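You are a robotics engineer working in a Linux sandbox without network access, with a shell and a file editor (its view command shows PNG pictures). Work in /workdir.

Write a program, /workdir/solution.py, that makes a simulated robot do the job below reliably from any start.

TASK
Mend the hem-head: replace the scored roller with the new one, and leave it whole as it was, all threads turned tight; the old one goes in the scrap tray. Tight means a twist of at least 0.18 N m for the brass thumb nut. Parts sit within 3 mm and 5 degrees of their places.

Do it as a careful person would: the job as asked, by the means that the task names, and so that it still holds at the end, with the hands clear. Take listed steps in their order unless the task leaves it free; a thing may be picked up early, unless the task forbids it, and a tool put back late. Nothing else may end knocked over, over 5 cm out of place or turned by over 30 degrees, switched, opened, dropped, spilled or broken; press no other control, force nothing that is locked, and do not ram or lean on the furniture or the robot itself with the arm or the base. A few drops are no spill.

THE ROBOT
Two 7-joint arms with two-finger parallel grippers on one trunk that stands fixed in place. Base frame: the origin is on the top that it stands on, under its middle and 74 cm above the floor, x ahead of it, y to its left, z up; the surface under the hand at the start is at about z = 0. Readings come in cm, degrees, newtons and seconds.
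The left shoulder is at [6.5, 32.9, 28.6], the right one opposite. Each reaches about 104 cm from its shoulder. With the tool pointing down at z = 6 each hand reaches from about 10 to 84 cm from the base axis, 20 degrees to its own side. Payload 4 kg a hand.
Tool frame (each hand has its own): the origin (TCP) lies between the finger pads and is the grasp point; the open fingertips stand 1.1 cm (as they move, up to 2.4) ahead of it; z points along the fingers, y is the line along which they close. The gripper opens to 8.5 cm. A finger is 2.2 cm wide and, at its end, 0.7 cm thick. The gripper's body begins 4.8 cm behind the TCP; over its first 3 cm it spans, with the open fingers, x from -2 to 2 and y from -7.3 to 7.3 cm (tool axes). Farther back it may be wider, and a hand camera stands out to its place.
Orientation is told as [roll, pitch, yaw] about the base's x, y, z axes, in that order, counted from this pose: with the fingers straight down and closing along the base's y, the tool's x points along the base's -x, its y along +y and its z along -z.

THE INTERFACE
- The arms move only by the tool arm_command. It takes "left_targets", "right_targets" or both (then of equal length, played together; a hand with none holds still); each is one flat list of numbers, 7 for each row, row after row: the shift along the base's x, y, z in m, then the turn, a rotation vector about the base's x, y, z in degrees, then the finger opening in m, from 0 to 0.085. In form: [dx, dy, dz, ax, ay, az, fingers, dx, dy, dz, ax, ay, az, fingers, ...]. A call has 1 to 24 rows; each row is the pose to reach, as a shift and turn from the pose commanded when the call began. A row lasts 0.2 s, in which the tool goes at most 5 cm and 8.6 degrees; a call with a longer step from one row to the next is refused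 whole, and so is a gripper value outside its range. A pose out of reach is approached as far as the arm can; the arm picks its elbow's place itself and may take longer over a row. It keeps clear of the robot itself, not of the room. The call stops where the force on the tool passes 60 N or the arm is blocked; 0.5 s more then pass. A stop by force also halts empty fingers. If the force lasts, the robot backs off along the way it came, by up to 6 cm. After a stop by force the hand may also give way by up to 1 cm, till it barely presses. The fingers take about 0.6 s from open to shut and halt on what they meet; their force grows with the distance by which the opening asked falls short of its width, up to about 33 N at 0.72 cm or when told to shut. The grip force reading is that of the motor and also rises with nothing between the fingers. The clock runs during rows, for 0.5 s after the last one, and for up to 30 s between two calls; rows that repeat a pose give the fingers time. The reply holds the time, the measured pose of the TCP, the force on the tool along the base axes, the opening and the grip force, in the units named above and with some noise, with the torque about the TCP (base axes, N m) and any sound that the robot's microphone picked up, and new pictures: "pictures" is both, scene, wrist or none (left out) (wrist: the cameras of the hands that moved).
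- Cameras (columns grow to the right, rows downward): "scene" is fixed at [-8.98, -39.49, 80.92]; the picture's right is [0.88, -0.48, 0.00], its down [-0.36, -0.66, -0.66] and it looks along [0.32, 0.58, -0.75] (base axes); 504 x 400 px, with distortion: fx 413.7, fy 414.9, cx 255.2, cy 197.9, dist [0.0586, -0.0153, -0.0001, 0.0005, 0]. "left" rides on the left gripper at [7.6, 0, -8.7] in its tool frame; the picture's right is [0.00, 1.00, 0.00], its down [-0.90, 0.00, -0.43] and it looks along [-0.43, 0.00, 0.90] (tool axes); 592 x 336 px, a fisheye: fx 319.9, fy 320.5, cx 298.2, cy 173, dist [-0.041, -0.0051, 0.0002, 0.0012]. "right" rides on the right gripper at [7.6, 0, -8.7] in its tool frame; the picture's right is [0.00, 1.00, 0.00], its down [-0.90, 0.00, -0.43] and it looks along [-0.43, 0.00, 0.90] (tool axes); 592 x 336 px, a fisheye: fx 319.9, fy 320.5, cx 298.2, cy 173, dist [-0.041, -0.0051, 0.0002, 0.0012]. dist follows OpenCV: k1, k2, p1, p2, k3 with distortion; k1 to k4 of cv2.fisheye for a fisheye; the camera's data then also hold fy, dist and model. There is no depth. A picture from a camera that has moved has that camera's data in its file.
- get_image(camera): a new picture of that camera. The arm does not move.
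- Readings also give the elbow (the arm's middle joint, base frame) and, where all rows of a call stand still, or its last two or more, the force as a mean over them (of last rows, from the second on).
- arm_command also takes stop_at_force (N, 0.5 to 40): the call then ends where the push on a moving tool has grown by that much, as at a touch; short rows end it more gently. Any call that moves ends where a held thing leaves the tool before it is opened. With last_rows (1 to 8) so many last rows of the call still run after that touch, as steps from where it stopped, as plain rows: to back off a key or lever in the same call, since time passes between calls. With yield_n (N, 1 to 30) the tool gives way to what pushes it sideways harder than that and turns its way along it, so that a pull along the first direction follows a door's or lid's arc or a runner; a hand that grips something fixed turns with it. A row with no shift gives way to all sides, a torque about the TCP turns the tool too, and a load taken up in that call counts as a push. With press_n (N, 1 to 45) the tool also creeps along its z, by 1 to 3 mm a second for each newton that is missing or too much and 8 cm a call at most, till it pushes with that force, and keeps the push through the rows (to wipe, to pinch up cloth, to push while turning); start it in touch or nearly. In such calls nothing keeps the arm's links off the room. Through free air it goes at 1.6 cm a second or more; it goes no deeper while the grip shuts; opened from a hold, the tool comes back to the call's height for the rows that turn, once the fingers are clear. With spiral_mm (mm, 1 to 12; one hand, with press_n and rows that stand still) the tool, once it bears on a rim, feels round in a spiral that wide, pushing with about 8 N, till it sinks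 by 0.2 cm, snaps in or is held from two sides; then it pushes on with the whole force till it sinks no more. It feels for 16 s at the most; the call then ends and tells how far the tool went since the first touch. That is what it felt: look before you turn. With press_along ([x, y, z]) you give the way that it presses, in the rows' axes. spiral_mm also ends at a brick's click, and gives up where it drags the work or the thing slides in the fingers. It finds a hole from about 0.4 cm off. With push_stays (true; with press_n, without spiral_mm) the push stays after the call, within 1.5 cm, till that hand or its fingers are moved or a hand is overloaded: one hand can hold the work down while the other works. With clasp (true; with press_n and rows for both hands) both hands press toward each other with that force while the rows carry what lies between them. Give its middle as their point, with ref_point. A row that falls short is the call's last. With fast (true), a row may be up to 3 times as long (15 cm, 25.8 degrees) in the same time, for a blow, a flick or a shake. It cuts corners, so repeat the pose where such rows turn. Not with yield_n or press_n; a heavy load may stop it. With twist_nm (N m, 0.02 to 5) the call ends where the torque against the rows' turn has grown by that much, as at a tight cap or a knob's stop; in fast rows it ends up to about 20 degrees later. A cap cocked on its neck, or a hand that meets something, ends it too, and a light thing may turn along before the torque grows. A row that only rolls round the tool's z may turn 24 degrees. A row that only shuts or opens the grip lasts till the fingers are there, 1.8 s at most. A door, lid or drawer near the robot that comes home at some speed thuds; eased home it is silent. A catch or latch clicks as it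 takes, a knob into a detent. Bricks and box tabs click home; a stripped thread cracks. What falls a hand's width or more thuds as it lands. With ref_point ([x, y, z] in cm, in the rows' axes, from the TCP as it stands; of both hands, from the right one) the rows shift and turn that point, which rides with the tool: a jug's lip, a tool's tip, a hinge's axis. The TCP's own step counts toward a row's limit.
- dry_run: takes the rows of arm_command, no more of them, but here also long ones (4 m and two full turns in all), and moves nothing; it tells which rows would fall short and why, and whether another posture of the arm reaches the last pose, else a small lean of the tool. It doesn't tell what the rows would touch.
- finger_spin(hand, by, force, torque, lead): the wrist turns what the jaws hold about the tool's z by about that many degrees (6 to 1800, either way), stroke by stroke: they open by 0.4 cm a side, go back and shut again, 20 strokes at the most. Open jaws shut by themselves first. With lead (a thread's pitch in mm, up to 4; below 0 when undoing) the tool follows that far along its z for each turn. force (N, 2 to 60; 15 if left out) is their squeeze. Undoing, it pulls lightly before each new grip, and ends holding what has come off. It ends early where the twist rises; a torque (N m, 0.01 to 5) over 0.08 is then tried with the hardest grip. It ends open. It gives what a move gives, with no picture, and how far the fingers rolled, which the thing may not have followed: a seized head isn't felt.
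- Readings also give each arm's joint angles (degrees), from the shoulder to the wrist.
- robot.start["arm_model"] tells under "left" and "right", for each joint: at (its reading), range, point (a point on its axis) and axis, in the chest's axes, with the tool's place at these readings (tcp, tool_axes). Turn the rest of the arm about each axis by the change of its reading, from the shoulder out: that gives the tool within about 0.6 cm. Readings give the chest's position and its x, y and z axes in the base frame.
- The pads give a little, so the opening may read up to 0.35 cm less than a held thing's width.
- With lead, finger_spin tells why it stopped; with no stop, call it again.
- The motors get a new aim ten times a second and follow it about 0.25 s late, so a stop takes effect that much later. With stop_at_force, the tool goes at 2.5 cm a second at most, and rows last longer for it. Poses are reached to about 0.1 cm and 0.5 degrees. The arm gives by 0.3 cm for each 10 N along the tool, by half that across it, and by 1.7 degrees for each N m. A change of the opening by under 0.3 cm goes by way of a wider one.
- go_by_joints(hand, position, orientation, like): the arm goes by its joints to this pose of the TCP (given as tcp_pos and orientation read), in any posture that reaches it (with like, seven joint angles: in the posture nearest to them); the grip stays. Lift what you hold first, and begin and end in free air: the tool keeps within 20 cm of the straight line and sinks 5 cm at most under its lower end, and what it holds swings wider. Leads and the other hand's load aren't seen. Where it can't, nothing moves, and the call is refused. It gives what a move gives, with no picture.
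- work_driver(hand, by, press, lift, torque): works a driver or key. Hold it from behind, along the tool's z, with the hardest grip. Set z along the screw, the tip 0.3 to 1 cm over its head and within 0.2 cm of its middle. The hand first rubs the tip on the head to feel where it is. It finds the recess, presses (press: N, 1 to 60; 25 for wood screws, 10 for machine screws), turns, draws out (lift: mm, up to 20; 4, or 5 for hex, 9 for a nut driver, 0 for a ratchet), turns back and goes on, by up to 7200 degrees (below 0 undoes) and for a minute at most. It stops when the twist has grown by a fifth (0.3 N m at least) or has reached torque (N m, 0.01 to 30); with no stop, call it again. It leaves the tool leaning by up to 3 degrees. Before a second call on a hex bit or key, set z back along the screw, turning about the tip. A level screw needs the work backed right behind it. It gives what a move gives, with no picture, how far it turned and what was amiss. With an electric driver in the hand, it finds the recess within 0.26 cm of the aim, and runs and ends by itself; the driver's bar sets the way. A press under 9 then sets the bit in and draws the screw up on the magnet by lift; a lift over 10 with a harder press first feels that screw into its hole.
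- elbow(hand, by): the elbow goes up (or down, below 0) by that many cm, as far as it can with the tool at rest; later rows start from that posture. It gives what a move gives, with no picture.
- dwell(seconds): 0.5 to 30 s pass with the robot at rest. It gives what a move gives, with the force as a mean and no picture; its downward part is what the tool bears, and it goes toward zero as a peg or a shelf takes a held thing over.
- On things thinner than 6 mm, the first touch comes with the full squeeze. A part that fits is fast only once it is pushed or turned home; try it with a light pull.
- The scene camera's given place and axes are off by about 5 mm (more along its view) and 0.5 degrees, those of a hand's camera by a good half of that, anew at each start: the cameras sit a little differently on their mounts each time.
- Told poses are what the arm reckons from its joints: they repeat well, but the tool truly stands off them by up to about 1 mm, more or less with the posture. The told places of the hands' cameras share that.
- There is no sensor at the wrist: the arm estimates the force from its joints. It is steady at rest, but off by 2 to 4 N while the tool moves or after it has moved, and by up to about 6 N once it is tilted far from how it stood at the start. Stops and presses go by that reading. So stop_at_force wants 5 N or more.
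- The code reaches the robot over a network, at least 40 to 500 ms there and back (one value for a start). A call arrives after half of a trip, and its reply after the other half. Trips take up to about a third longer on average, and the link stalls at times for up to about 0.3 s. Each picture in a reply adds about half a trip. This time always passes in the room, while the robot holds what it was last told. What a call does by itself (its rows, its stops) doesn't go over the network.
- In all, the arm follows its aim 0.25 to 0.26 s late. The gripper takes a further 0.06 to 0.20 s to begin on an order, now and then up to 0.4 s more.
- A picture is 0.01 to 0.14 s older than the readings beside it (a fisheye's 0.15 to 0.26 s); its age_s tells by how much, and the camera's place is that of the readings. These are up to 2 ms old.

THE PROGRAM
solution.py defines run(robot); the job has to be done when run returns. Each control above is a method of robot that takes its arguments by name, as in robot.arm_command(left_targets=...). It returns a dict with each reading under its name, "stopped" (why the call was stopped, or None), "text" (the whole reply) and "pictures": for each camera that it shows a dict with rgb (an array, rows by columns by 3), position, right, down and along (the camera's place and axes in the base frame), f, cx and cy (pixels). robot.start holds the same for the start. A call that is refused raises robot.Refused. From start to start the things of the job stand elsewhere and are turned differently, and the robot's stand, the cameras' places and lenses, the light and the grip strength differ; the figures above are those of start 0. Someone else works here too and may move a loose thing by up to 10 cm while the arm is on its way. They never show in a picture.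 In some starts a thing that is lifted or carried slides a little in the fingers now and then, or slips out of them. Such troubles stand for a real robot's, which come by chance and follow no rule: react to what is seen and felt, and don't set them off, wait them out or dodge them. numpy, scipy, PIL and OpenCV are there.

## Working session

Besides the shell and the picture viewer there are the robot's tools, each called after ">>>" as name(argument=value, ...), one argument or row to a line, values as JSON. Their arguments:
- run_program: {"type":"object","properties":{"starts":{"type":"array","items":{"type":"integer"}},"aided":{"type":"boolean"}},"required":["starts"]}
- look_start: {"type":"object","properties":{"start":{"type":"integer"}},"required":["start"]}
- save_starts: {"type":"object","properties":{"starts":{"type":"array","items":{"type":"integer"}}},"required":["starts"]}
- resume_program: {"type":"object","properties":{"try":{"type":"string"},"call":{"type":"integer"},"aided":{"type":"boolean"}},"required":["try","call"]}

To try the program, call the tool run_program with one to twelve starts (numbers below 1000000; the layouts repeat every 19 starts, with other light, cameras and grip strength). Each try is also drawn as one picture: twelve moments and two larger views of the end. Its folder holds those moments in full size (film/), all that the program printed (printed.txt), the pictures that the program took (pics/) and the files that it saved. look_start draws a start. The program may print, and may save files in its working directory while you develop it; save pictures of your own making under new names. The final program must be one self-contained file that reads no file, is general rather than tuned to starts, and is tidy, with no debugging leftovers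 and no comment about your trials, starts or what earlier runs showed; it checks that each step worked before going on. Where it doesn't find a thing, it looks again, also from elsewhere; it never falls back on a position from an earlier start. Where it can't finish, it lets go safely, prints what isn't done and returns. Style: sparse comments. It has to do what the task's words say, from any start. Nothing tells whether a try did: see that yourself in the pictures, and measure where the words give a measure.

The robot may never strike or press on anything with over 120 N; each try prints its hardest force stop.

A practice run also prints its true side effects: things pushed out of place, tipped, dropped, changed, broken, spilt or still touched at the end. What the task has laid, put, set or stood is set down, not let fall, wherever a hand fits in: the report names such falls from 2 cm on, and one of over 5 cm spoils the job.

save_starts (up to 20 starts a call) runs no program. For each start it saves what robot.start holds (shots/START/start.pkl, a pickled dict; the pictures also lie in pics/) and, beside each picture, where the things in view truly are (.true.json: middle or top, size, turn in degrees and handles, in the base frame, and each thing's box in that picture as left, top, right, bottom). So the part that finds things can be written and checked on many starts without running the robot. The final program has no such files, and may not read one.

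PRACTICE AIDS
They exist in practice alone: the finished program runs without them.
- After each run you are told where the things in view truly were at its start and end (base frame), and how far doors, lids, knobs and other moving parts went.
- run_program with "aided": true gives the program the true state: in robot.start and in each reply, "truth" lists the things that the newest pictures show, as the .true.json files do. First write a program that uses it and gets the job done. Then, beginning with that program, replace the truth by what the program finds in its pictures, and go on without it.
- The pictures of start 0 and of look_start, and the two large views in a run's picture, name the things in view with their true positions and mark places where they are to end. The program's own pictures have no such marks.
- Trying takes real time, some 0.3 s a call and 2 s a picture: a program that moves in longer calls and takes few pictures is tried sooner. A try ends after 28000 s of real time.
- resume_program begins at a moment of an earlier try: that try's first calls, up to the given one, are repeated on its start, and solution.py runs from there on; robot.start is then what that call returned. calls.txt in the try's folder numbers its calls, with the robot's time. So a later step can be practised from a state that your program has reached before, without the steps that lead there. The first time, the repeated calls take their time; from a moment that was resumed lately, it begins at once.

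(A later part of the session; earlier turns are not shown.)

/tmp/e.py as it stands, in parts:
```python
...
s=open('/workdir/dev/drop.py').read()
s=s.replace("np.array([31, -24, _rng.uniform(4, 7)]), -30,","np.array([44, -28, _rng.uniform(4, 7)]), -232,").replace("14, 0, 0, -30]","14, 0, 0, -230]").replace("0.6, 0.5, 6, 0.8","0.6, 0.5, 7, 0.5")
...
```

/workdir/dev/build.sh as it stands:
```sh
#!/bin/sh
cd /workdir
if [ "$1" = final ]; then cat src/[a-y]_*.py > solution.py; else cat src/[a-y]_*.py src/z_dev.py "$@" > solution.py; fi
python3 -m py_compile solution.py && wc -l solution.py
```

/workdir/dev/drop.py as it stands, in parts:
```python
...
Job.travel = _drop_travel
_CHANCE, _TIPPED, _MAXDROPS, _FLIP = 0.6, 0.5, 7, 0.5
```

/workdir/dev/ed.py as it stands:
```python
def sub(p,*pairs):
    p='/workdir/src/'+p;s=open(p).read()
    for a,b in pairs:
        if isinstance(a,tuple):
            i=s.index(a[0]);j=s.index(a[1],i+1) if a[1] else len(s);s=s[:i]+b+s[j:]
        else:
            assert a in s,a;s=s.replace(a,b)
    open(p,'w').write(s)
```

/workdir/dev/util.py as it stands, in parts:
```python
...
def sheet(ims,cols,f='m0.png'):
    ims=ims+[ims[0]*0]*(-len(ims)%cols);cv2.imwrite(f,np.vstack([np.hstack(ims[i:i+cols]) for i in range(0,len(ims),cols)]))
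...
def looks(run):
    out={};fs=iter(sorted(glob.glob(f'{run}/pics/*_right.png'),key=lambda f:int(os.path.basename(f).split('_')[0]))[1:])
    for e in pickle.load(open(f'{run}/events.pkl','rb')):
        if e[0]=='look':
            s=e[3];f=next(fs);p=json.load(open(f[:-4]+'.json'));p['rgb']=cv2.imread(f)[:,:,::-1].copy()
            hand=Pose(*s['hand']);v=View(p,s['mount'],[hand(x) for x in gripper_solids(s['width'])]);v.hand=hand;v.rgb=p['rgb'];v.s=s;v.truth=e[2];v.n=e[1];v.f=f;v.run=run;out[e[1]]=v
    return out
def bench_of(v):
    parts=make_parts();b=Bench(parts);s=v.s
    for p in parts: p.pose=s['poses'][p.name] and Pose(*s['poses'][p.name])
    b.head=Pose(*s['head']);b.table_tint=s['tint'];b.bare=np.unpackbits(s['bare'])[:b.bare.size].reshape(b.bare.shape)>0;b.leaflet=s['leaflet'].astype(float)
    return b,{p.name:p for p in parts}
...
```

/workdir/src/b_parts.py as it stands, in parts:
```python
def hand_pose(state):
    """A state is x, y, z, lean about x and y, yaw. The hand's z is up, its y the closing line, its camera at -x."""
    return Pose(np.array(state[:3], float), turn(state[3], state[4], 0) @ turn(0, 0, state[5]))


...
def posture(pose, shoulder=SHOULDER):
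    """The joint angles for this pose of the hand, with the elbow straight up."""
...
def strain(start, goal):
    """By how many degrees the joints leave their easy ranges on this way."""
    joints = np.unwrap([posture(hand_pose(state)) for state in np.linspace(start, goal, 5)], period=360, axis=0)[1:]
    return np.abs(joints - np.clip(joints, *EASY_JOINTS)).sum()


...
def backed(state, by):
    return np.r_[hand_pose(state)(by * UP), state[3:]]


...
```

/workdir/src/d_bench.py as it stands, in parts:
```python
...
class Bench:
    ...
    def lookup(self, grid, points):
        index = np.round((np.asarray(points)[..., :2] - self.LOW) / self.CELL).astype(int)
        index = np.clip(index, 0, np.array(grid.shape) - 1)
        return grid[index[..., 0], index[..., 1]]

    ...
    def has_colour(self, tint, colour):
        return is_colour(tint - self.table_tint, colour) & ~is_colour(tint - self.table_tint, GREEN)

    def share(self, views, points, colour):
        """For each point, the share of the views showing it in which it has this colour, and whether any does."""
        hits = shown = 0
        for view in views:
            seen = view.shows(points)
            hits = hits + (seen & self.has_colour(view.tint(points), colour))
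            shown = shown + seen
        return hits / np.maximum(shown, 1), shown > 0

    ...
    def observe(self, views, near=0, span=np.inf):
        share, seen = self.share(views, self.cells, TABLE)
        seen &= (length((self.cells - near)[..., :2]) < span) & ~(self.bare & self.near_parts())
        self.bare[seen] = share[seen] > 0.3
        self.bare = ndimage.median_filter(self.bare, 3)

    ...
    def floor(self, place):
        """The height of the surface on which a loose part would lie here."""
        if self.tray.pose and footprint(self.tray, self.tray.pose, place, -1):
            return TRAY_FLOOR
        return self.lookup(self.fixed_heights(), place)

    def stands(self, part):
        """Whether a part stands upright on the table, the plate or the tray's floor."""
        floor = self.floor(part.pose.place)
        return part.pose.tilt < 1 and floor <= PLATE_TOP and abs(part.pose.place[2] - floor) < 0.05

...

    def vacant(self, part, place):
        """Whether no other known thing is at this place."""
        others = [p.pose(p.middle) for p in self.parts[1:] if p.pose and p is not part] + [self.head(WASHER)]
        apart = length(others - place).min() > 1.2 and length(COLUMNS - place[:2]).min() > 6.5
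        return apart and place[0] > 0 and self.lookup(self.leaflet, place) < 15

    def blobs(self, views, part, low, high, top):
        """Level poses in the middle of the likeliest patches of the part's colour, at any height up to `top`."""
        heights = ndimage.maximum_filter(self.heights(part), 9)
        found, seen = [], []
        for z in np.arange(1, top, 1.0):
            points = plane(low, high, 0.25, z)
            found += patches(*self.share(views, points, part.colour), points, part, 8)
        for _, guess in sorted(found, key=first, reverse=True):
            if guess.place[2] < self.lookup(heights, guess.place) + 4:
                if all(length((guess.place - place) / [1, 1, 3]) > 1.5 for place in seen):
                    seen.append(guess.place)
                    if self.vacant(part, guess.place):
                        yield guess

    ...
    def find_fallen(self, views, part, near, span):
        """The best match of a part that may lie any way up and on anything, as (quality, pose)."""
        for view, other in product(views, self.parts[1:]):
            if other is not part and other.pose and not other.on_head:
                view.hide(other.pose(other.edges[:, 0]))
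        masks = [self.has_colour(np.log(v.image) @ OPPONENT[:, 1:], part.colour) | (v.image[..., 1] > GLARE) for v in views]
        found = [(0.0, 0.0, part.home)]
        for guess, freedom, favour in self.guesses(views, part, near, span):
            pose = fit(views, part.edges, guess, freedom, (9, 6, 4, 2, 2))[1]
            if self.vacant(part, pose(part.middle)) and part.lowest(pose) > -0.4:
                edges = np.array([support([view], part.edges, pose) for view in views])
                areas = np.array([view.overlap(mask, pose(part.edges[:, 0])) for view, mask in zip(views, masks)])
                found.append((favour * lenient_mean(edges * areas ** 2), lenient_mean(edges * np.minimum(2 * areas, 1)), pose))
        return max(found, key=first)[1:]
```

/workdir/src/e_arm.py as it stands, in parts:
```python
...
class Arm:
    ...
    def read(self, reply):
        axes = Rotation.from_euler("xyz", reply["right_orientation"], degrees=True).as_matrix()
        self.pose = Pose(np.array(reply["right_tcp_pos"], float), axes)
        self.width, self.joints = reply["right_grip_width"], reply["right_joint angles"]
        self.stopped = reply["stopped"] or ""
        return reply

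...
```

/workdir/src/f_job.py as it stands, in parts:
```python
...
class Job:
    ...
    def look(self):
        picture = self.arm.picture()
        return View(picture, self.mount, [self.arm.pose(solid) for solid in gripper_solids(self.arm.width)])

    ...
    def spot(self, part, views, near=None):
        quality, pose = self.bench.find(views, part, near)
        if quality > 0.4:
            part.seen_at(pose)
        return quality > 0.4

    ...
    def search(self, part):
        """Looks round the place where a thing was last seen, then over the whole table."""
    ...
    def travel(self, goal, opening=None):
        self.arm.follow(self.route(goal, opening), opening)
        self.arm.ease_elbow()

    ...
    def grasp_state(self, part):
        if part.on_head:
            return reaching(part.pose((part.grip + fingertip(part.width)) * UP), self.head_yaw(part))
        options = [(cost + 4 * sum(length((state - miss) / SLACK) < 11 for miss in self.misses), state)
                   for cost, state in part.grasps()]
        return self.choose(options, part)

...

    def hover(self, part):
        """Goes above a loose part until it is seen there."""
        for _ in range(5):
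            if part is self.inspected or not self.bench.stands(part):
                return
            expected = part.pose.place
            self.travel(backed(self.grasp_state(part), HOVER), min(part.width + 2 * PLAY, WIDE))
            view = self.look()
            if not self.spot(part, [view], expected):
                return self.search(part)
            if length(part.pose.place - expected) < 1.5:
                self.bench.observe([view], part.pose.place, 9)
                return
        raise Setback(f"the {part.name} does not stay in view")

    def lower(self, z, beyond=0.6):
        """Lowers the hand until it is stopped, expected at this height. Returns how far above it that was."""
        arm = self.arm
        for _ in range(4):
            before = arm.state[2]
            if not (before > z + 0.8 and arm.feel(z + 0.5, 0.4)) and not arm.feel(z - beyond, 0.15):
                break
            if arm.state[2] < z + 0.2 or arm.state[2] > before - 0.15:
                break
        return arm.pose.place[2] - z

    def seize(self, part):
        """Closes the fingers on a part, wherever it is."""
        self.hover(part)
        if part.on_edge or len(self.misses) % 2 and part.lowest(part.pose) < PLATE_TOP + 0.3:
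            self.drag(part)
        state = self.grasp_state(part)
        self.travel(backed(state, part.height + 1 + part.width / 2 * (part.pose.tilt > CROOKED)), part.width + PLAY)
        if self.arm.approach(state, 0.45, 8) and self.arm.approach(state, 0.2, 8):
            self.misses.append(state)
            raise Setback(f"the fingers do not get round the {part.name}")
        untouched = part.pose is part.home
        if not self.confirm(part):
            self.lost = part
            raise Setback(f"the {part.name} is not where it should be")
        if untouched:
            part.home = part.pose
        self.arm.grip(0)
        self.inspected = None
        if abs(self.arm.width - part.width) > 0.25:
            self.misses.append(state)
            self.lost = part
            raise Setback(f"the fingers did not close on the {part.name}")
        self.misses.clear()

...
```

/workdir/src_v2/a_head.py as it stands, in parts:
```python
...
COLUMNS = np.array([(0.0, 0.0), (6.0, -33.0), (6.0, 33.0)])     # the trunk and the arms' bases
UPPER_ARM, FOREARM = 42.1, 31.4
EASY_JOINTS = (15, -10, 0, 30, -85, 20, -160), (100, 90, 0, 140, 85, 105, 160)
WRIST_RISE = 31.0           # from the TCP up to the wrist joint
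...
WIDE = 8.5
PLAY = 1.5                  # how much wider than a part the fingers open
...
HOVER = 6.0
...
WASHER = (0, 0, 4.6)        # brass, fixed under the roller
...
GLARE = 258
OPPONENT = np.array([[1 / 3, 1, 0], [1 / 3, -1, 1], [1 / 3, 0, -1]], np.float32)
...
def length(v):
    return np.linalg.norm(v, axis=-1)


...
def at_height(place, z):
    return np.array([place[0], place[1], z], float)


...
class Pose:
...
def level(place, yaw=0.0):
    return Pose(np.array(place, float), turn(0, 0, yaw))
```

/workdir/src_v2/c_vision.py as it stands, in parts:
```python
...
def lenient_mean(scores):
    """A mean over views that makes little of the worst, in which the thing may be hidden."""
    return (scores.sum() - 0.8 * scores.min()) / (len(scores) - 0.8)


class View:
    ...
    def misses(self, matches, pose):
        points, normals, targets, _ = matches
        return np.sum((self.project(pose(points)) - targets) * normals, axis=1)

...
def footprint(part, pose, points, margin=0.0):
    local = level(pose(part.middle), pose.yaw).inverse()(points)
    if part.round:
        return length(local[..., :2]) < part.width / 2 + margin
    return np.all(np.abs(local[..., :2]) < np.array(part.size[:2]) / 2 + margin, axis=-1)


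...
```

```bash
cd /workdir; MAX=24 python3 dev/rep.py 'runs/023*' | cut -c1-160
```

```text
## runs/023_start2
  DROP bridge [ 11 | == DROP bridge [ 11.79 14.74 4.38 -0.1 -0. -89.13] call 168 t 0
  search bridge | fallen 182 bridge 0.89 [10.58 14.2 0.6 ] T 0 err [ 0.08 -0. 0. ] true [10.5, 14.2, 0.6] tilt 0 yaw -92.0
  lay_aside bridge | choose [ 10.55 14. 2.74 10. -0.3 -271.74] (array([-1.]), array([0.5]))
  search bridge | fallen 214 bridge 0.92 [ 6.61 14.51 0.6 ] T 0 err [0.11 0.01 0. ] true [6.5, 14.5, 0.6] tilt 0 yaw -92.0
  DROP bevelled ro | == DROP bevelled roller [ 11.39 13.85 4.07 0. -0. -98.51] call 251 t 0
  search bevelled  | fallen 265 bevelled roller 0.83 [11.05 13.82 1.69] T 19 err [0.05 0.02 0.09] true [11.0, 13.8, 1.6] tilt 19 yaw -25.0
  lay_aside bevell | choose [ 10.72 13.83 2.64 -0.26 -20. -180.74] (array([1.5]), array([1.]))
  lay_aside bevell | confirm 280 0.79 [11.28 13.86 0.86] [ 3.4 -18.9 -10.6] err [-0.01 0.06 0.11] true [11.0, 13.8, 1.6] tilt 19 yaw -25.0
  lay_aside bevell | ! 283 stopped in row 11 (right hand): the held thing left the tool
  search bevelled  | fallen 294 bevelled roller 0.8 [16.6 4.92 0.9 ] T 0 err [0. 0.02 0. ] true [16.6, 4.9, 0.9] tilt 0 yaw 176.0
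  lay_aside bevell | ! 313 stopped in row 10 (right hand): the held thing left the tool
  search bevelled  | fallen 324 bevelled roller 0.84 [18.51 -0.7 1.92] T 24 err [0.11 0. 0.12] true [18.4, -0.7, 1.8] tilt 25 yaw 170.0
  lay_aside bevell | choose [ 18.76 -0.9 2.86 12.63 15.51 -219.17] (array([-1.12]), array([5.32]))
  lay_aside bevell | confirm 341 0.79 [18.21 -0.44 1.12] [21.2 14.9 18.2] err [0.12 0.02 0.13] true [18.4, -0.7, 1.8] tilt 25 yaw 170.0
  lay_aside bevell | choose [ 22.41 -11.89 2.22 -4.45 -3.73 -230. ] (array([1.5]), array([11.1]))
  DROP spacer [ 20 | == DROP spacer [ 20.46 9.14 4.37 -0. -0.1 -181.02] call 363 t 0
  search spacer | fallen 376 spacer 0.7 [13.78 -4.35 1.44] T 50 err [ -6.62 -12.95 0.84] true [20.4, 8.6, 0.6] tilt 0 yaw -89.0
  search spacer | fallen 385 spacer 0.59 [13.73 -4.49 1.61] T 20
  lay_aside spacer | choose [ 13.31 -4.6 3.44 5.13 -19.33 -165.14] (array([0.5]), array([1.12]))
  lay_aside spacer | confirm 391 0.61 [13.9 -4.46 1.05] [ 4.5 -22.1 1.9] err [ -6.72 -13.11 1.01] true [20.4, 8.6, 0.6] tilt 0 yaw -89.0
  search spacer | fallen 402 spacer 0.65 [13.69 -4.43 1.57] T 11 err [ -6.71 -13.03 0.97] true [20.4, 8.6, 0.6] tilt 0 yaw -89.0
  search spacer | fallen 426 spacer 0.6 [13.74 -4.49 1.78] T 26 err [ -6.66 -13.09 1.18] true [20.4, 8.6, 0.6] tilt 0 yaw -89.0
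  search spacer | choose [ 13.43 -4.65 3.5 6.24 -14.41 -143.03] (array([0.5]), array([1.]))
  search spacer | confirm 441 0.44 [13.89 -4.39 1.11] [ 4.2 -14.1 5. ] err [ -6.65 -13.05 1.09] true [20.4, 8.6, 0.6] tilt 0 yaw -89.0
## runs/023_start3
  lay_aside bridge | ! 168 right hand out of reach: row 4 (row 4: the arm would meet the other arm; short by 0.6 cm and 0.0 degrees)
  lay_aside bevell | ! 190 right hand out of reach: row 8 (row 8: the arm would meet the other arm; short by 2.6 cm and 6.0 degrees)
  DROP spacer [ 12 | == DROP spacer [ 12.07 17.95 4.37 -0.1 0.02 -99.28] call 212 t 0
  search spacer | fallen 226 spacer 0.86 [11.71 17.84 1.19] T 42 err [ 0.01 0.04 -0.11] true [11.7, 17.8, 1.3] tilt 42 yaw -47.0
  lay_aside spacer | choose [ 11.06 17.84 2.8 -0.05 -30. -180.09] (array([0.5]), array([3.54]))
  lay_aside spacer | confirm 242 0.04 [12.11 17.84 0.82] [ -2.5 -42.6 3.6] err [8. 1.34 0.66] true [3.7, 16.5, 0.6] tilt 0 yaw -51.0
  search spacer | fallen 254 spacer 0.84 [ 3.67 16.55 0.6 ] T 0 err [-0.03 0.05 0. ] true [3.7, 16.5, 0.6] tilt 0 yaw -51.0
  DROP scored roll | == DROP scored roller [ 11.27 13.1 4.73 0.4 -0.06 -99.16] call 291 t 0
  search scored ro | fallen 305 scored roller 0.79 [10.83 13.2 1.61] T 17 err [ 0.03 0. -0.09] true [10.8, 13.2, 1.7] tilt 17 yaw -42.0
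  scrap scored rol | confirm 320 0.55 [11.28 13.17 0.75] [ -3.1 -19.8 4.9] err [ 0.14 -0.01 -0.01] true [10.8, 13.2, 1.7] tilt 17 yaw -42.0
  lay_aside scored | choose [ 27.21 -13.02 2.3 0.89 10.12 -5. ] (array([2.55]), array([11.]))
  lay_aside scored | choose [ 11.03 -15.59 3.79 -12.49 3.6 -215. ] (array([1.]), array([7.43]))
## runs/023_start7
  DROP bridge [ 11 | == DROP bridge [ 11.75 16.32 4.39 -0.1 0.01 -93.57] call 168 t 0
  search bridge | fallen 182 bridge 0.91 [10.1 16.75 0.6 ] T 0 err [-0. -0.05 -0. ] true [10.1, 16.8, 0.6] tilt 0 yaw -95.0
  search bridge | fallen 211 bridge 0.85 [7.2 8.37 0.6 ] T 0 err [-0. -0.03 -0. ] true [7.2, 8.4, 0.6] tilt 0 yaw -95.0
  DROP bevelled ro | == DROP bevelled roller [ 18.8 8.07 4.03 -0.01 -0.1 -183.99] call 247 t 0
  search bevelled  | fallen 260 bevelled roller 0.78 [18.95 7.5 1.47] T 15 err [ 0.05 -0. -0.03] true [18.9, 7.5, 1.5] tilt 15 yaw -128.0
  lay_aside bevell | choose [ 18.95 7.33 2.54 10. 0.08 -269.56] (array([0.5]), array([5.]))
  lay_aside bevell | confirm 275 0.81 [18.95 7.76 0.7 ] [15. 0.8 -2.3] err [0.05 0.03 0.07] true [18.9, 7.5, 1.5] tilt 15 yaw -128.0
  lay_aside bevell | choose [ 14.98 -3.91 2.18 -4.91 -0.87 -260. ] (array([3.]), array([3.04]))
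  DROP spacer [ 12 | == DROP spacer [ 12.11 16.42 4.36 0. -0. -96.11] call 297 t 0
  search spacer | fallen 310 spacer 0.87 [11.53 16.34 1.22] T 34 err [ 0.03 -0.06 0.02] true [11.5, 16.4, 1.2] tilt 36 yaw -48.0
  lay_aside spacer | choose [ 10.87 16.34 2.83 -1.01 -29.98 -181.93] (array([0.5]), array([4.47]))
  lay_aside spacer | confirm 326 0.84 [11.77 16.33 0.71] [ 1.5 -35.7 -1.9] err [-0.08 -0.07 0. ] true [11.5, 16.4, 1.2] tilt 36 yaw -48.0
  lay_aside spacer | choose [ 22.43 -10.14 2.48 -3.73 4.44 -140. ] (array([2.24]), array([5.]))
  lay_aside spacer | regard 334 0.89 [ 0.3 0.01 -2.46] [-0. 5.4 -0. ] err [ 0.02 -0.05 0.07] true [22.0, -10.5, 6.6] tilt 0 yaw 1.0
  DROP scored roll | == DROP scored roller [ 11.44 15.84 4.71 0.1 -0.02 -102.44] call 349 t 0
  search scored ro | fallen 363 scored roller 0.83 [10.9 15.82 1.74] T 17 err [0. 0.02 0.04] true [10.9, 15.8, 1.7] tilt 17 yaw -48.0
  scrap scored rol | confirm 377 0.86 [11.1 15.8 0.85] [ -0.3 -17.2 0.5] err [-0.1 0. 0.1] true [10.9, 15.8, 1.7] tilt 17 yaw -48.0
## runs/023_start11
  lay_aside bridge | ! 165 , the hardest at 60 N | stopped in row 7 (right hand): the force on the tool passed its limit at 60 N (the readings are from after th
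  lay_aside bridge | ! 166 , the hardest at 60 N
  lay_aside bridge | ! 168 , the hardest at 60 N
  lay_aside bridge | ! 169 , the hardest at 60 N
  lay_aside bridge | ! 171 , the hardest at 60 N
  lay_aside bridge | ! 173 , the hardest at 60 N
  lay_aside bridge | ! 174 , the hardest at 60 N
  lay_aside bridge | ! 175 , the hardest at 60 N
  lay_aside bridge | ! 176 , the hardest at 60 N
  lay_aside bridge | ! 177 , the hardest at 60 N
  lay_aside bridge | ! 178 , the hardest at 60 N
  lay_aside bevell | ! 180 , the hardest at 60 N
  lay_aside bevell | ! 181 , the hardest at 60 N
  lay_aside bevell | ! 182 , the hardest at 60 N
  lay_aside bevell | ! 184 , the hardest at 60 N
  lay_aside bevell | ! 185 , the hardest at 60 N
  lay_aside bevell | ! 187 , the hardest at 60 N
  DROP bevelled ro | == DROP bevelled roller [ 10.76 6.95 4.08 0. -0. -103.29] call 187 t 0
  DROP bevelled ro | ! 188 , the hardest at 60 N
  DROP bevelled ro | ! 189 , the hardest at 60 N
  DROP bevelled ro | ! 190 , the hardest at 60 N
  recover | ! 191 , the hardest at 60 N
  search bevelled  | ! 192 , the hardest at 60 N
  search bevelled  | ! 193 , the hardest at 60 N
```

```bash
cd /workdir && sed -i 's/|stops so far: \\d+|/|stops so far: \\d+(?:, the hardest at \\d+ N)?|/' dev/rep.py && MAX=24 python3 dev/rep.py 'runs/023_start11' | cut -c1-160; cat > /tmp/v2.py <<'E'
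exec(open('dev/util.py').read())
L=looks('runs/023_start2');ks=[k for k in L if 366<k<=376];V=[L[k] for k in ks]
b,P=bench_of(V[-1]);part=P['spacer']
for p in P.values(): p.home=V[-1].s['homes'][p.name] and Pose(*V[-1].s['homes'][p.name])
near=part.pose.place;print(ks,near,{p.name:p.pose.place.round(1) for p in P.values()})
print([g.place for g in islice(b.blobs(V,part,near-18,near+18,14.4),8)])
sheet([v.rgb[::-1,::-1,::-1].copy() for v in V],2)
E
python3 /tmp/v2.py
```

```text
## runs/023_start11
  lay_aside bridge | ! 165 stopped in row 7 (right hand): the force on the tool passed its limit at 60 N (the readings are from after the stop)
  DROP bevelled ro | == DROP bevelled roller [ 10.76 6.95 4.08 0. -0. -103.29] call 187 t 0
  search bevelled  | fallen 201 bevelled roller 0.8 [10.22 7.16 1.47] T 16 err [-0.08 0.06 -0.03] true [10.3, 7.1, 1.5] tilt 16 yaw -44.0
  search bevelled  | fallen 231 bevelled roller 0.88 [7.11 8.39 0.9 ] T 0 err [-0.09 -0.01 0. ] true [7.2, 8.4, 0.9] tilt 0 yaw -42.0
  DROP spacer [ 11 | == DROP spacer [ 11.92 7.33 4.42 -0.19 0.04 -101.63] call 267 t 0
  search spacer | fallen 280 spacer 0.84 [11.41 7.43 1.1 ] T 32 err [ 0.01 0.03 -0.1 ] true [11.4, 7.4, 1.2] tilt 35 yaw -24.0
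  lay_aside spacer | choose [11.85 7.46 2.86 -0.27 20. 0.77] (array([0.5]), array([0.5]))
  drag spacer | choose [ 11.41 7.45 4.88 0. 0. -50. ] (array([1.58]), array([1.8]))
  search spacer | fallen 313 spacer 0.83 [8.3 8.4 0.6] T 0 err [-0.1 -0. -0. ] true [8.4, 8.4, 0.6] tilt 0 yaw -17.0
  DROP scored roll | == DROP scored roller [ 26.42 7. 4.67 -0.1 0.02 -100.9 ] call 352 t 0
  search scored ro | fallen 365 scored roller 0.83 [26.84 7.04 1.88] T 19 err [0.04 0.04 0.08] true [26.8, 7.0, 1.8] tilt 19 yaw -44.0
  scrap scored rol | confirm 380 0.8 [26.46 7.04 0.96] [-1. 18.9 -3.5] err [-0.01 0.04 0.11] true [26.8, 7.0, 1.8] tilt 19 yaw -44.0
  lay_aside scored | choose [ 48.83 -33.79 2.25 -14.62 -12.27 -230. ] (array([4.]), array([7.16]))
  lay_aside scored | choose [ 30.06 -39.77 2.55 -17.11 2.45 -260. ] (array([4.12]), array([2.5]))
  lay_aside scored | choose [ 30.02 -39.57 3.16 -28.98 7.76 -105. ] (array([6.02]), array([10.]))
  lay_aside scored | choose [ 29.99 -39.68 3.16 -28.98 7.76 -105. ] (array([3.2]), array([10.]))
  lay_aside scored | choose [ 48.77 -33.51 3.13 -27.28 -12.72 -65. ] (array([3.54]), array([2.12]))
  lay_aside scored | choose [ 21.29 -15.58 3.38 -2.25 1.98 -125. ] (array([1.]), array([8.5]))
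[370, 373, 376] [20.46  9.13  0.  ] {'scrap tray': array([ 11. , -16.1,   0. ]), 'scored roller': array([19.1, 16. ,  4.9]), 'new roller': array([24.2, -3.3,  0. ]), 'spacer': array([20.5,  9.1,  0. ]), 'bevelled roller': array([ 22.5, -11.9,   0. ]), 'bridge': array([ 34. , -11.5,   0. ]), 'shaft nut': array([15.5, -4.1,  0. ]), 'post nut': array([17.5,  2.1,  0. ])}
[array([16.21,  1.63,  2.  ]), array([13.96, -4.37,  2.  ]), array([20.46,  8.63,  1.  ]), array([14.96, -3.12,  4.  ]), array([17.21,  2.63,  5.  ]), array([21.21,  9.13,  5.  ])]
```

View /workdir/m0.png

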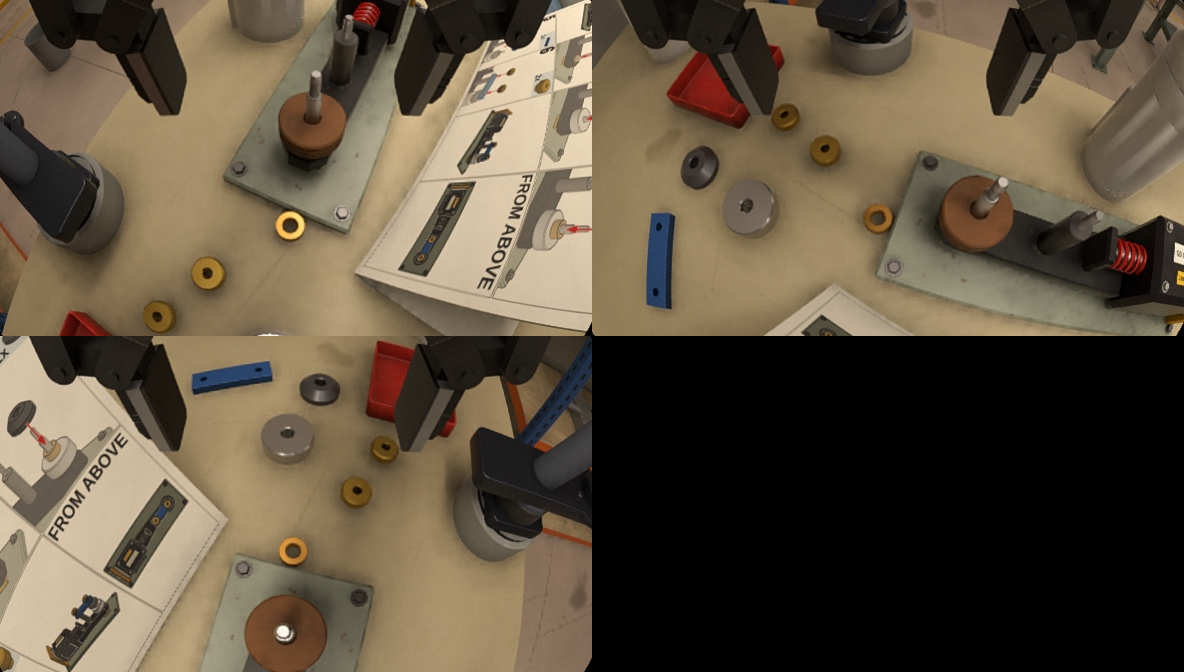

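```bash
cd /workdir && cat > /tmp/e4.py <<'E'
exec(open('/workdir/dev/ed.py').read())
sub('a_head.py',("EASY_JOINTS = (15, -10","EASY_JOINTS = (-15, -10"))
sub('b_parts.py',
(("    joints = np.unwrap(","    return np.abs(joints"),'''    states = np.linspace(start, goal, 5)
    joints = np.unwrap([posture(hand_pose(state)) for state in states], period=360, axis=0)[1:]
    joints[:, 0] -= 0.4 * length(states[1:, 3:5])       # the elbow swings out as the hand leans
'''))
sub('d_bench.py',
(("        masks = [self.has_colour","        found = [(0.0, 0.0"),'''        masks = [self.mask(view, part.colour) for view in views]
'''),
("    def share(self",'''    def mask(self, view, colour):
        coloured = self.has_colour(np.log(view.image) @ OPPONENT[:, 1:], colour)
        return ndimage.binary_fill_holes(coloured | (view.image[..., 1] > GLARE))

    def share(self'''),
('''                found.append((favour * lenient_mean(edges * areas ** 2), lenient_mean(edges * np.minimum(2 * areas, 1)), pose))
''','''                quality = lenient_mean(edges * np.minimum(2 * areas, 1))
                found.append((favour * lenient_mean(edges * areas ** 2), quality, pose))
'''))
sub('f_job.py',
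(("    def hover(","    def lower("),'''    def hover(self, part):
        """Looks at a loose part from above, and from all round if it has moved."""
        expected = part.pose.place
        self.travel(backed(self.grasp_state(part), HOVER), min(part.width + 2 * PLAY, WIDE))
        view = self.look()
        if self.spot(part, [view], expected) and length(part.pose.place - expected) < 1:
            self.bench.observe([view], part.pose.place, 9)
        else:
            self.search(part)

'''),
("        self.hover(part)\n","        if part is not self.inspected and self.bench.stands(part):\n            self.hover(part)\n"),
('''            self.misses.append(state)
            self.lost = part
''','''            self.misses.append(state)
            self.bench.tell_apart(part, self.arm.width)
            self.lost = part
'''))
sub('d_bench.py',
("    def vacant(self",'''    def tell_apart(self, part, width):
        """If what was taken for this part has the width of another loose one nearby, notes that it lies here."""
        place = part.pose(part.middle)
        others = [(length(p.pose.place - place), p) for p in self.parts
                  if p.pose and p.round and not p.on_head and abs(p.width - width) < 0.25]
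        distance, other = min(others, key=first, default=(np.inf, None))
        if distance < 12:
            other.pose = level(at_height(place, self.floor(place)))

    def vacant(self'''))
E
python3 /tmp/e4.py && dev/build.sh && cat dev/t5.py && time python3 dev/t5.py 'runs/02[0-3]*' | cut -c1-150 | tail -70
```

```text
1410 solution.py
exec(open('dev/util.py').read())
import time,re
from multiprocessing import Pool
cv2.setNumThreads(1)
NAMES={'scored roller':'scored roller','new roller':'new roller','spacer':'bronze spacer','bevelled roller':'bevelled pre-hem roller','bridge':'blue bearing bridge','shaft nut':'brass thumb nut','post nut':'brass thumb nut'}
def bench2(v):
    parts=make_parts();b=Bench(parts);s=v.s
    for p in parts: p.pose=s['poses'][p.name] and Pose(*s['poses'][p.name]);p.home=s['homes'][p.name] and Pose(*s['homes'][p.name])
    b.head=Pose(*s['head']);b.table_tint=s['tint'];lf=s['leaflet'].astype(float);bare=np.unpackbits(s['bare'])[:lf.size].reshape(lf.shape)>0
    n,m=b.bare.shape;b.bare=bare[-n:,-m:];b.leaflet=lf[-n:,-m:]
    return b,{p.name:p for p in parts}
cases=[]
for run in [r for a in sys.argv[1:] for r in sorted(glob.glob(a))]:
    L=None;seen={}
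    for l in open(run+'/log.txt'):
        m=re.match(r'  fallen (\d+) ([a-z ]+) ',l)
        if not m:continue
        L=L or looks(run);n=int(m[1]);vs=[v for k,v in L.items() if k<=n][-3:];vs=[v for v in vs if length((v.hand.place-vs[-1].hand.place)[:2])<1]
        b,P=bench2(vs[-1]);p=P[m[2]]
        ts=[t for v in vs+[w for k,w in L.items() if k>n][:0] for t in v.truth if t['name']==NAMES[p.name]]
        if 'nut' in p.name:
            o=P['post nut' if p.name=='shaft nut' else 'shaft nut'];ts=[t for t in ts if length(o.pose(o.middle)-t['centre'])>1.2]
        ts=[t for t in ts if np.abs(vs[-1].hand.place-t['centre'])[:2].max()<16]
        key=(p.name,str(ts[0]['centre']) if ts else tuple(vs[-1].hand.place.round(-1)));seen[key]=seen.get(key,0)+1
        if seen[key]<=2: cases.append((run,n,vs,p.name,ts[0] if ts else None))
def one(k):
    run,n,vs,name,t=cases[k];b,P=bench2(vs[-1]);p=P[name];t0=time.time();near=vs[-1].hand.place
    span=18 if not t or length((near-t['centre'])[:2])>.6 else 4
    q,pose=b.find_fallen(vs,p,near,span);c=pose(p.middle);tl=pose.tilt
    if t:
        tt=t['tilt'] if p.sided else min(t['tilt'],180-t['tilt']);bad=length(c-t['centre'])>.25 or abs(tt-tl)>8 or q<.6
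    else: bad=.2<q<.6
    return bad,f"{run[5:]} {n} {name} q {q:.2f} {c.round(1)} T{tl:.0f} z{near[2]:.0f} | {t and (t['centre'],t['tilt'])} {time.time()-t0:.0f}s",[crop(v,p.edges,pose,f'{run[5:]} {n}\n{q:.2f} T{tl:.0f}',S=160) for v in (vs*2)[:3]],q,bool(t)
if __name__=='__main__':
    R=Pool(os.cpu_count()).map(one,range(len(cases)),1)
    for r in R:
        if r[0] or os.environ.get('ALL'):print(r[1].replace('np.float64',''))
    print(len(R),'cases; bad',sum(r[0] for r in R),'good q',np.percentile([r[3] for r in R if r[4] and not r[0]],[0,10,50]).round(2))
    ims=[i for r in R if r[0] for i in r[2]][:54]
    if ims:sheet(ims,9)
020_start17 221 spacer q 0.58 [ 42.8 -26.8   0.6] T0 z31 | ([42.8, -27.0, 0.6], 180) 2s
020_start17 346 new roller q 0.59 [19.6  1.4  1. ] T0 z12 | ([19.7, 1.3, 1.0], 0) 4s
020_start2 192 bridge q 0.73 [27.2 11.2  0.6] T0 z25 | ([27.1, 11.2, 1.2], 27) 4s
021_start20 345 shaft nut q 0.59 [21.1 -3.   0.9] T180 z12 | ([21.2, -2.9, 0.9], 180) 3s
021_start20 374 shaft nut q 0.58 [21.6 -5.9  0.9] T180 z12 | ([21.7, -5.8, 0.9], 180) 3s
021_start21 417 post nut q 0.35 [18.2 15.1 10.5] T8 z20 | None 9s
022_start25 369 shaft nut q 0.53 [19.3 -3.3  1.3] T46 z20 | ([19.4, -3.3, 1.2], 46) 6s
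023_start2 385 spacer q 0.58 [13.7 -4.5  1.6] T21 z12 | ([20.4, 8.6, 0.6], 0) 5s
100 cases; bad 8 good q [0.61 0.71 0.8 ]
real	3m51.277s
user	7m18.273s
sys	0m3.134s
```

```bash
cd /workdir && cat > /tmp/e5.py <<'E'
exec(open('/workdir/dev/ed.py').read())
sub('d_bench.py',
(("    def vacant(self","    def blobs("),'''    def vacant(self, part, place):
        """Whether no other known thing is at this place."""
        others = [p for p in self.parts[1:] if p.pose and p is not part]
        if any(p.on_head and footprint(p, p.pose, place) and 0 < place[2] - p.seat < p.height for p in others):
            return False
        apart = length([*(p.pose(p.middle) for p in others), self.head(WASHER)] - place).min() > 1.2
        reachable = place[0] > 0 and length(COLUMNS - place[:2]).min() > 6.5
        return apart and reachable and self.lookup(self.leaflet, place) < 15

'''))
E
python3 /tmp/e5.py && sed -i 's/= 0.6, 0.5, 7, 0.5/= 0.6, 0.4, 5, 0.15/' dev/drop.py && dev/build.sh dev/drop.py
```

```text
1437 solution.py
```

>>> run_program(
  starts=[4,6,10,13,14,16],
  aided=true,
)

```text
start 4: the program ran to its end; ended at 1185 s after 570 calls; force stops 0; side effects: none; picture: runs/024_start4/film.png
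truly, at the start (base frame, cm): new roller middle [5.8, 14.2, 1.0], turned 132.0 degrees; bevelled pre-hem roller middle [19.0, 26.0, 9.0], turned -90.0 degrees; blue bearing bridge middle [19.0, 29.6, 10.6], turned -90.0 degrees; brass thumb nut middle [19.0, 26.0, 12.1], turned -90.0 degrees; brass thumb nut middle [19.0, 33.2, 12.1], turned -90.0 degrees; scored roller middle [19.0, 26.0, 5.9], turned -90.0 degrees; scrap tray top [17.0, -0.3, 0.4], turned 58.0 degrees; leaflet middle [44.1, 31.3, 13.3], turned -85.0 degrees; scrap tray middle [17.0, -0.3, 1.4], turned 58.0 degrees
truly, at the end (base frame, cm): new roller middle [19.0, 26.0, 5.9], turned 132.0 degrees; bevelled pre-hem roller middle [18.9, 26.0, 9.0], turned -162.0 degrees; blue bearing bridge middle [19.0, 29.6, 10.6], turned -90.0 degrees; brass thumb nut middle [19.0, 26.0, 12.1], turned -173.0 degrees; brass thumb nut middle [19.0, 33.2, 12.1], turned -126.0 degrees; scored roller middle [17.1, -0.3, 1.4], turned -125.0 degrees; scrap tray top [16.9, -0.2, 0.4], turned 58.0 degrees; scrap tray middle [16.9, -0.2, 1.4], turned 58.0 degrees
Trying again: dropped by the harness.
Trying again: dropped by the harness.
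Trying again: dropped by the harness.
Trying again: stopped in row 12 (right hand): the arm was blocked; the commanded pose is now the measured one.
calls 570 t 1184.9 cpu 54

start 6: the program ran to its end; ended at 1174 s after 633 calls; force stops 0; side effects: none; picture: runs/024_start6/film.png
truly, at the start (base frame, cm): new roller middle [28.2, 1.8, 1.0], turned -43.0 degrees; bevelled pre-hem roller middle [19.0, 16.0, 9.0], turned -90.0 degrees; blue bearing bridge middle [19.0, 19.6, 10.6], turned -90.0 degrees; brass thumb nut middle [19.0, 16.0, 12.1], turned -90.0 degrees; brass thumb nut middle [19.0, 23.2, 12.1], turned -90.0 degrees; scored roller middle [19.0, 16.0, 5.9], turned -90.0 degrees; scrap tray top [11.0, -16.0, 0.4], turned -90.0 degrees; leaflet middle [44.3, 6.4, 13.3], turned -87.0 degrees
truly, at the end (base frame, cm): new roller middle [19.0, 16.0, 5.9], turned 167.0 degrees; bevelled pre-hem roller middle [19.0, 16.0, 9.0], turned -95.0 degrees; blue bearing bridge middle [19.0, 19.6, 10.6], turned -90.0 degrees; brass thumb nut middle [19.0, 16.0, 12.1], turned -134.0 degrees; brass thumb nut middle [19.0, 23.2, 12.1], turned -178.0 degrees; scored roller middle [10.9, -15.9, 1.4], turned -63.0 degrees; scrap tray top [11.0, -16.0, 0.4], turned -90.0 degrees; leaflet middle [44.3, 6.4, 13.3], turned -87.0 degrees; scrap tray middle [11.0, -16.0, 1.4], turned -90.0 degrees
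Trying again: dropped by the harness.
Trying again: a pose is out of reach.
Trying again: a pose is out of reach.
Trying again: dropped by the harness.
Trying again: dropped by the harness.
calls 633 t 1174.2 cpu 56

start 10: the program ran to its end; ended at 1471 s after 706 calls; force stops 0; side effects: none; picture: runs/024_start10/film.png
truly, at the start (base frame, cm): new roller middle [31.2, 19.8, 1.0], turned -107.0 degrees; bevelled pre-hem roller middle [19.0, 16.0, 9.0], turned -90.0 degrees; blue bearing bridge middle [19.0, 19.6, 10.6], turned -90.0 degrees; brass thumb nut middle [19.0, 16.0, 12.1], turned -90.0 degrees; brass thumb nut middle [19.0, 23.2, 12.1], turned -90.0 degrees; scored roller middle [19.0, 16.0, 5.9], turned -90.0 degrees; scrap tray top [11.0, -16.0, 0.4], turned -90.0 degrees; leaflet middle [48.0, 22.8, 13.3], turned -91.0 degrees; scrap tray middle [11.0, -16.0, 1.4], turned -90.0 degrees
truly, at the end (base frame, cm): new roller middle [19.0, 16.0, 5.9], turned 104.0 degrees; bevelled pre-hem roller middle [19.0, 16.0, 9.0], turned 29.0 degrees; blue bearing bridge middle [19.0, 19.7, 10.6], turned -90.0 degrees; brass thumb nut middle [19.0, 16.0, 12.1], turned 92.0 degrees; brass thumb nut middle [19.0, 23.2, 12.1], turned -126.0 degrees; scored roller middle [10.9, -15.8, 1.4], turned -122.0 degrees; scrap tray top [11.0, -16.0, 0.4], turned -90.0 degrees; scrap tray middle [11.0, -16.0, 1.4], turned -90.0 degrees; leaflet middle [48.0, 22.8, 13.3], turned -91.0 degrees
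Trying again: dropped by the harness.
Trying again: dropped by the harness.
Trying again: dropped by the harness.
Trying again: dropped by the harness.
Trying again: dropped by the harness.
calls 706 t 1470.8 cpu 80

start 13: the program ran to its end; ended at 457 s after 230 calls; force stops 0; side effects: none; picture: runs/024_start13/film.png
truly, at the start (base frame, cm): new roller middle [29.9, 17.4, 1.0], turned 58.0 degrees; bevelled pre-hem roller middle [19.0, 21.0, 9.0], turned -90.0 degrees; blue bearing bridge middle [19.0, 24.6, 10.6], turned -90.0 degrees; brass thumb nut middle [19.0, 21.0, 12.1], turned -90.0 degrees; brass thumb nut middle [19.0, 28.2, 12.1], turned -90.0 degrees; scored roller middle [19.0, 21.0, 5.9], turned -90.0 degrees; scrap tray top [23.2, 1.3, 0.4], turned 143.0 degrees; leaflet middle [48.7, 31.1, 13.3], turned -79.0 degrees; scrap tray middle [23.2, 1.3, 1.4], turned 143.0 degrees
truly, at the end (base frame, cm): new roller middle [29.9, 17.4, 1.0], turned 58.0 degrees; bevelled pre-hem roller middle [19.0, 21.0, 9.0], turned -90.0 degrees; blue bearing bridge middle [40.5, -2.0, 0.6], turned -155.0 degrees; brass thumb nut middle [32.1, 9.1, 0.9], turned -81.0 degrees; brass thumb nut middle [13.5, 9.1, 0.9], turned 115.0 degrees; scored roller middle [19.0, 21.0, 5.9], turned -90.0 degrees; scrap tray top [23.2, 1.3, 0.4], turned 143.0 degrees; scrap tray middle [23.2, 1.3, 1.4], turned 143.0 degrees
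Trying again: dropped by the harness.
Trying again: a pose is out of reach.
Trying again: a move was refused: it found no way there; nothing moved.
Trying again: a move was refused: it found no way there; nothing moved.
Trying again: a move was refused: it found no way there; nothing moved.
Trying again: a move was refused: it found no way there; nothing moved.
Trying again: a move was refused: it found no way there; nothing moved.
Not done: a move was refused: it found no way there; nothing moved.
calls 230 t 457.0 cpu 20

start 14: the program ran to its end; ended at 1511 s after 813 calls; force stops 0; side effects: none; picture: runs/024_start14/film.png
truly, at the start (base frame, cm): new roller middle [6.4, 18.7, 1.0], turned -22.0 degrees; bevelled pre-hem roller middle [19.0, 16.0, 9.0], turned -90.0 degrees; blue bearing bridge middle [19.0, 19.6, 10.6], turned -90.0 degrees; brass thumb nut middle [19.0, 16.0, 12.1], turned -90.0 degrees; brass thumb nut middle [19.0, 23.2, 12.1], turned -90.0 degrees; scored roller middle [19.0, 16.0, 5.9], turned -90.0 degrees; scrap tray top [21.2, -11.6, 0.4], turned 153.0 degrees; leaflet middle [43.4, 22.4, 13.3], turned -90.0 degrees; scrap tray middle [21.2, -11.6, 1.4], turned 153.0 degrees
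truly, at the end (base frame, cm): new roller middle [19.0, 16.0, 5.9], turned -17.0 degrees; bevelled pre-hem roller middle [19.0, 16.0, 9.0], turned 74.0 degrees; blue bearing bridge middle [19.1, 19.6, 10.6], turned -90.0 degrees; brass thumb nut middle [19.0, 16.0, 12.1], turned -112.0 degrees; brass thumb nut middle [19.0, 23.2, 12.1], turned -117.0 degrees; scored roller middle [21.5, -11.5, 1.4], turned 178.0 degrees; scrap tray top [21.2, -11.6, 0.4], turned 153.0 degrees; scrap tray middle [21.2, -11.6, 1.4], turned 153.0 degrees; leaflet middle [45.2, 22.6, 13.3], turned -85.0 degrees
Trying again: dropped by the harness.
Trying again: dropped by the harness.
Trying again: dropped by the harness.
Trying again: the fingers do not get round the spacer.
Trying again: the fingers do not get round the spacer.
Trying again: the fingers do not get round the spacer.
Trying again: the fingers do not get round the spacer.
Trying again: the fingers do not get round the spacer.
Trying again: dropped by the harness.
Trying again: stopped in row 1 (right hand): the arm was blocked (forearm on something outside); the commanded pose is now the measured one.
Trying again: dropped by the harness.
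calls 813 t 1510.5 cpu 137

start 16: the program ran to its end; ended at 883 s after 461 calls; force stops 0; side effects: none; picture: runs/024_start16/film.png
truly, at the start (base frame, cm): new roller middle [20.3, -4.1, 1.0], turned -143.0 degrees; bevelled pre-hem roller middle [19.0, 16.0, 9.0], turned -90.0 degrees; blue bearing bridge middle [19.0, 19.6, 10.6], turned -90.0 degrees; brass thumb nut middle [19.0, 16.0, 12.1], turned -90.0 degrees; brass thumb nut middle [19.0, 23.2, 12.1], turned -90.0 degrees; scored roller middle [19.0, 16.0, 5.9], turned -90.0 degrees; scrap tray top [11.0, -16.0, 0.4], turned -90.0 degrees; leaflet middle [41.7, 11.5, 13.3], turned -100.0 degrees
truly, at the end (base frame, cm): new roller middle [43.0, -24.7, 1.0], turned -53.0 degrees; bronze spacer middle [20.7, -11.5, 0.6], turned -80.0 degrees; bevelled pre-hem roller middle [31.1, -28.0, 0.9], turned 175.0 degrees; blue bearing bridge middle [45.8, -37.9, 0.6], turned -52.0 degrees; brass thumb nut middle [16.1, 3.0, 0.9], turned -97.0 degrees; brass thumb nut middle [33.4, -35.2, 0.9], turned 118.0 degrees; scored roller middle [10.9, -16.2, 1.4], turned -157.0 degrees; scrap tray top [11.0, -16.0, 0.4], turned -90.0 degrees; leaflet middle [43.4, 11.4, 13.3], turned -97.0 degrees; scrap tray middle [11.0, -16.0, 1.4], turned -90.0 degrees
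Trying again: dropped by the harness.
Trying again: dropped by the harness.
Trying again: dropped by the harness.
Trying again: dropped by the harness.
Trying again: dropped by the harness.
Trying again: the place for the new roller is out of reach.
Trying again: the place for the new roller is out of reach.
Trying again: the place for the new roller is out of reach.
Trying again: the place for the new roller is out of reach.
Trying again: the place for the new roller is out of reach.
Not done: the place for the new roller is out of reach.
calls 461 t 883.4 cpu 90
```

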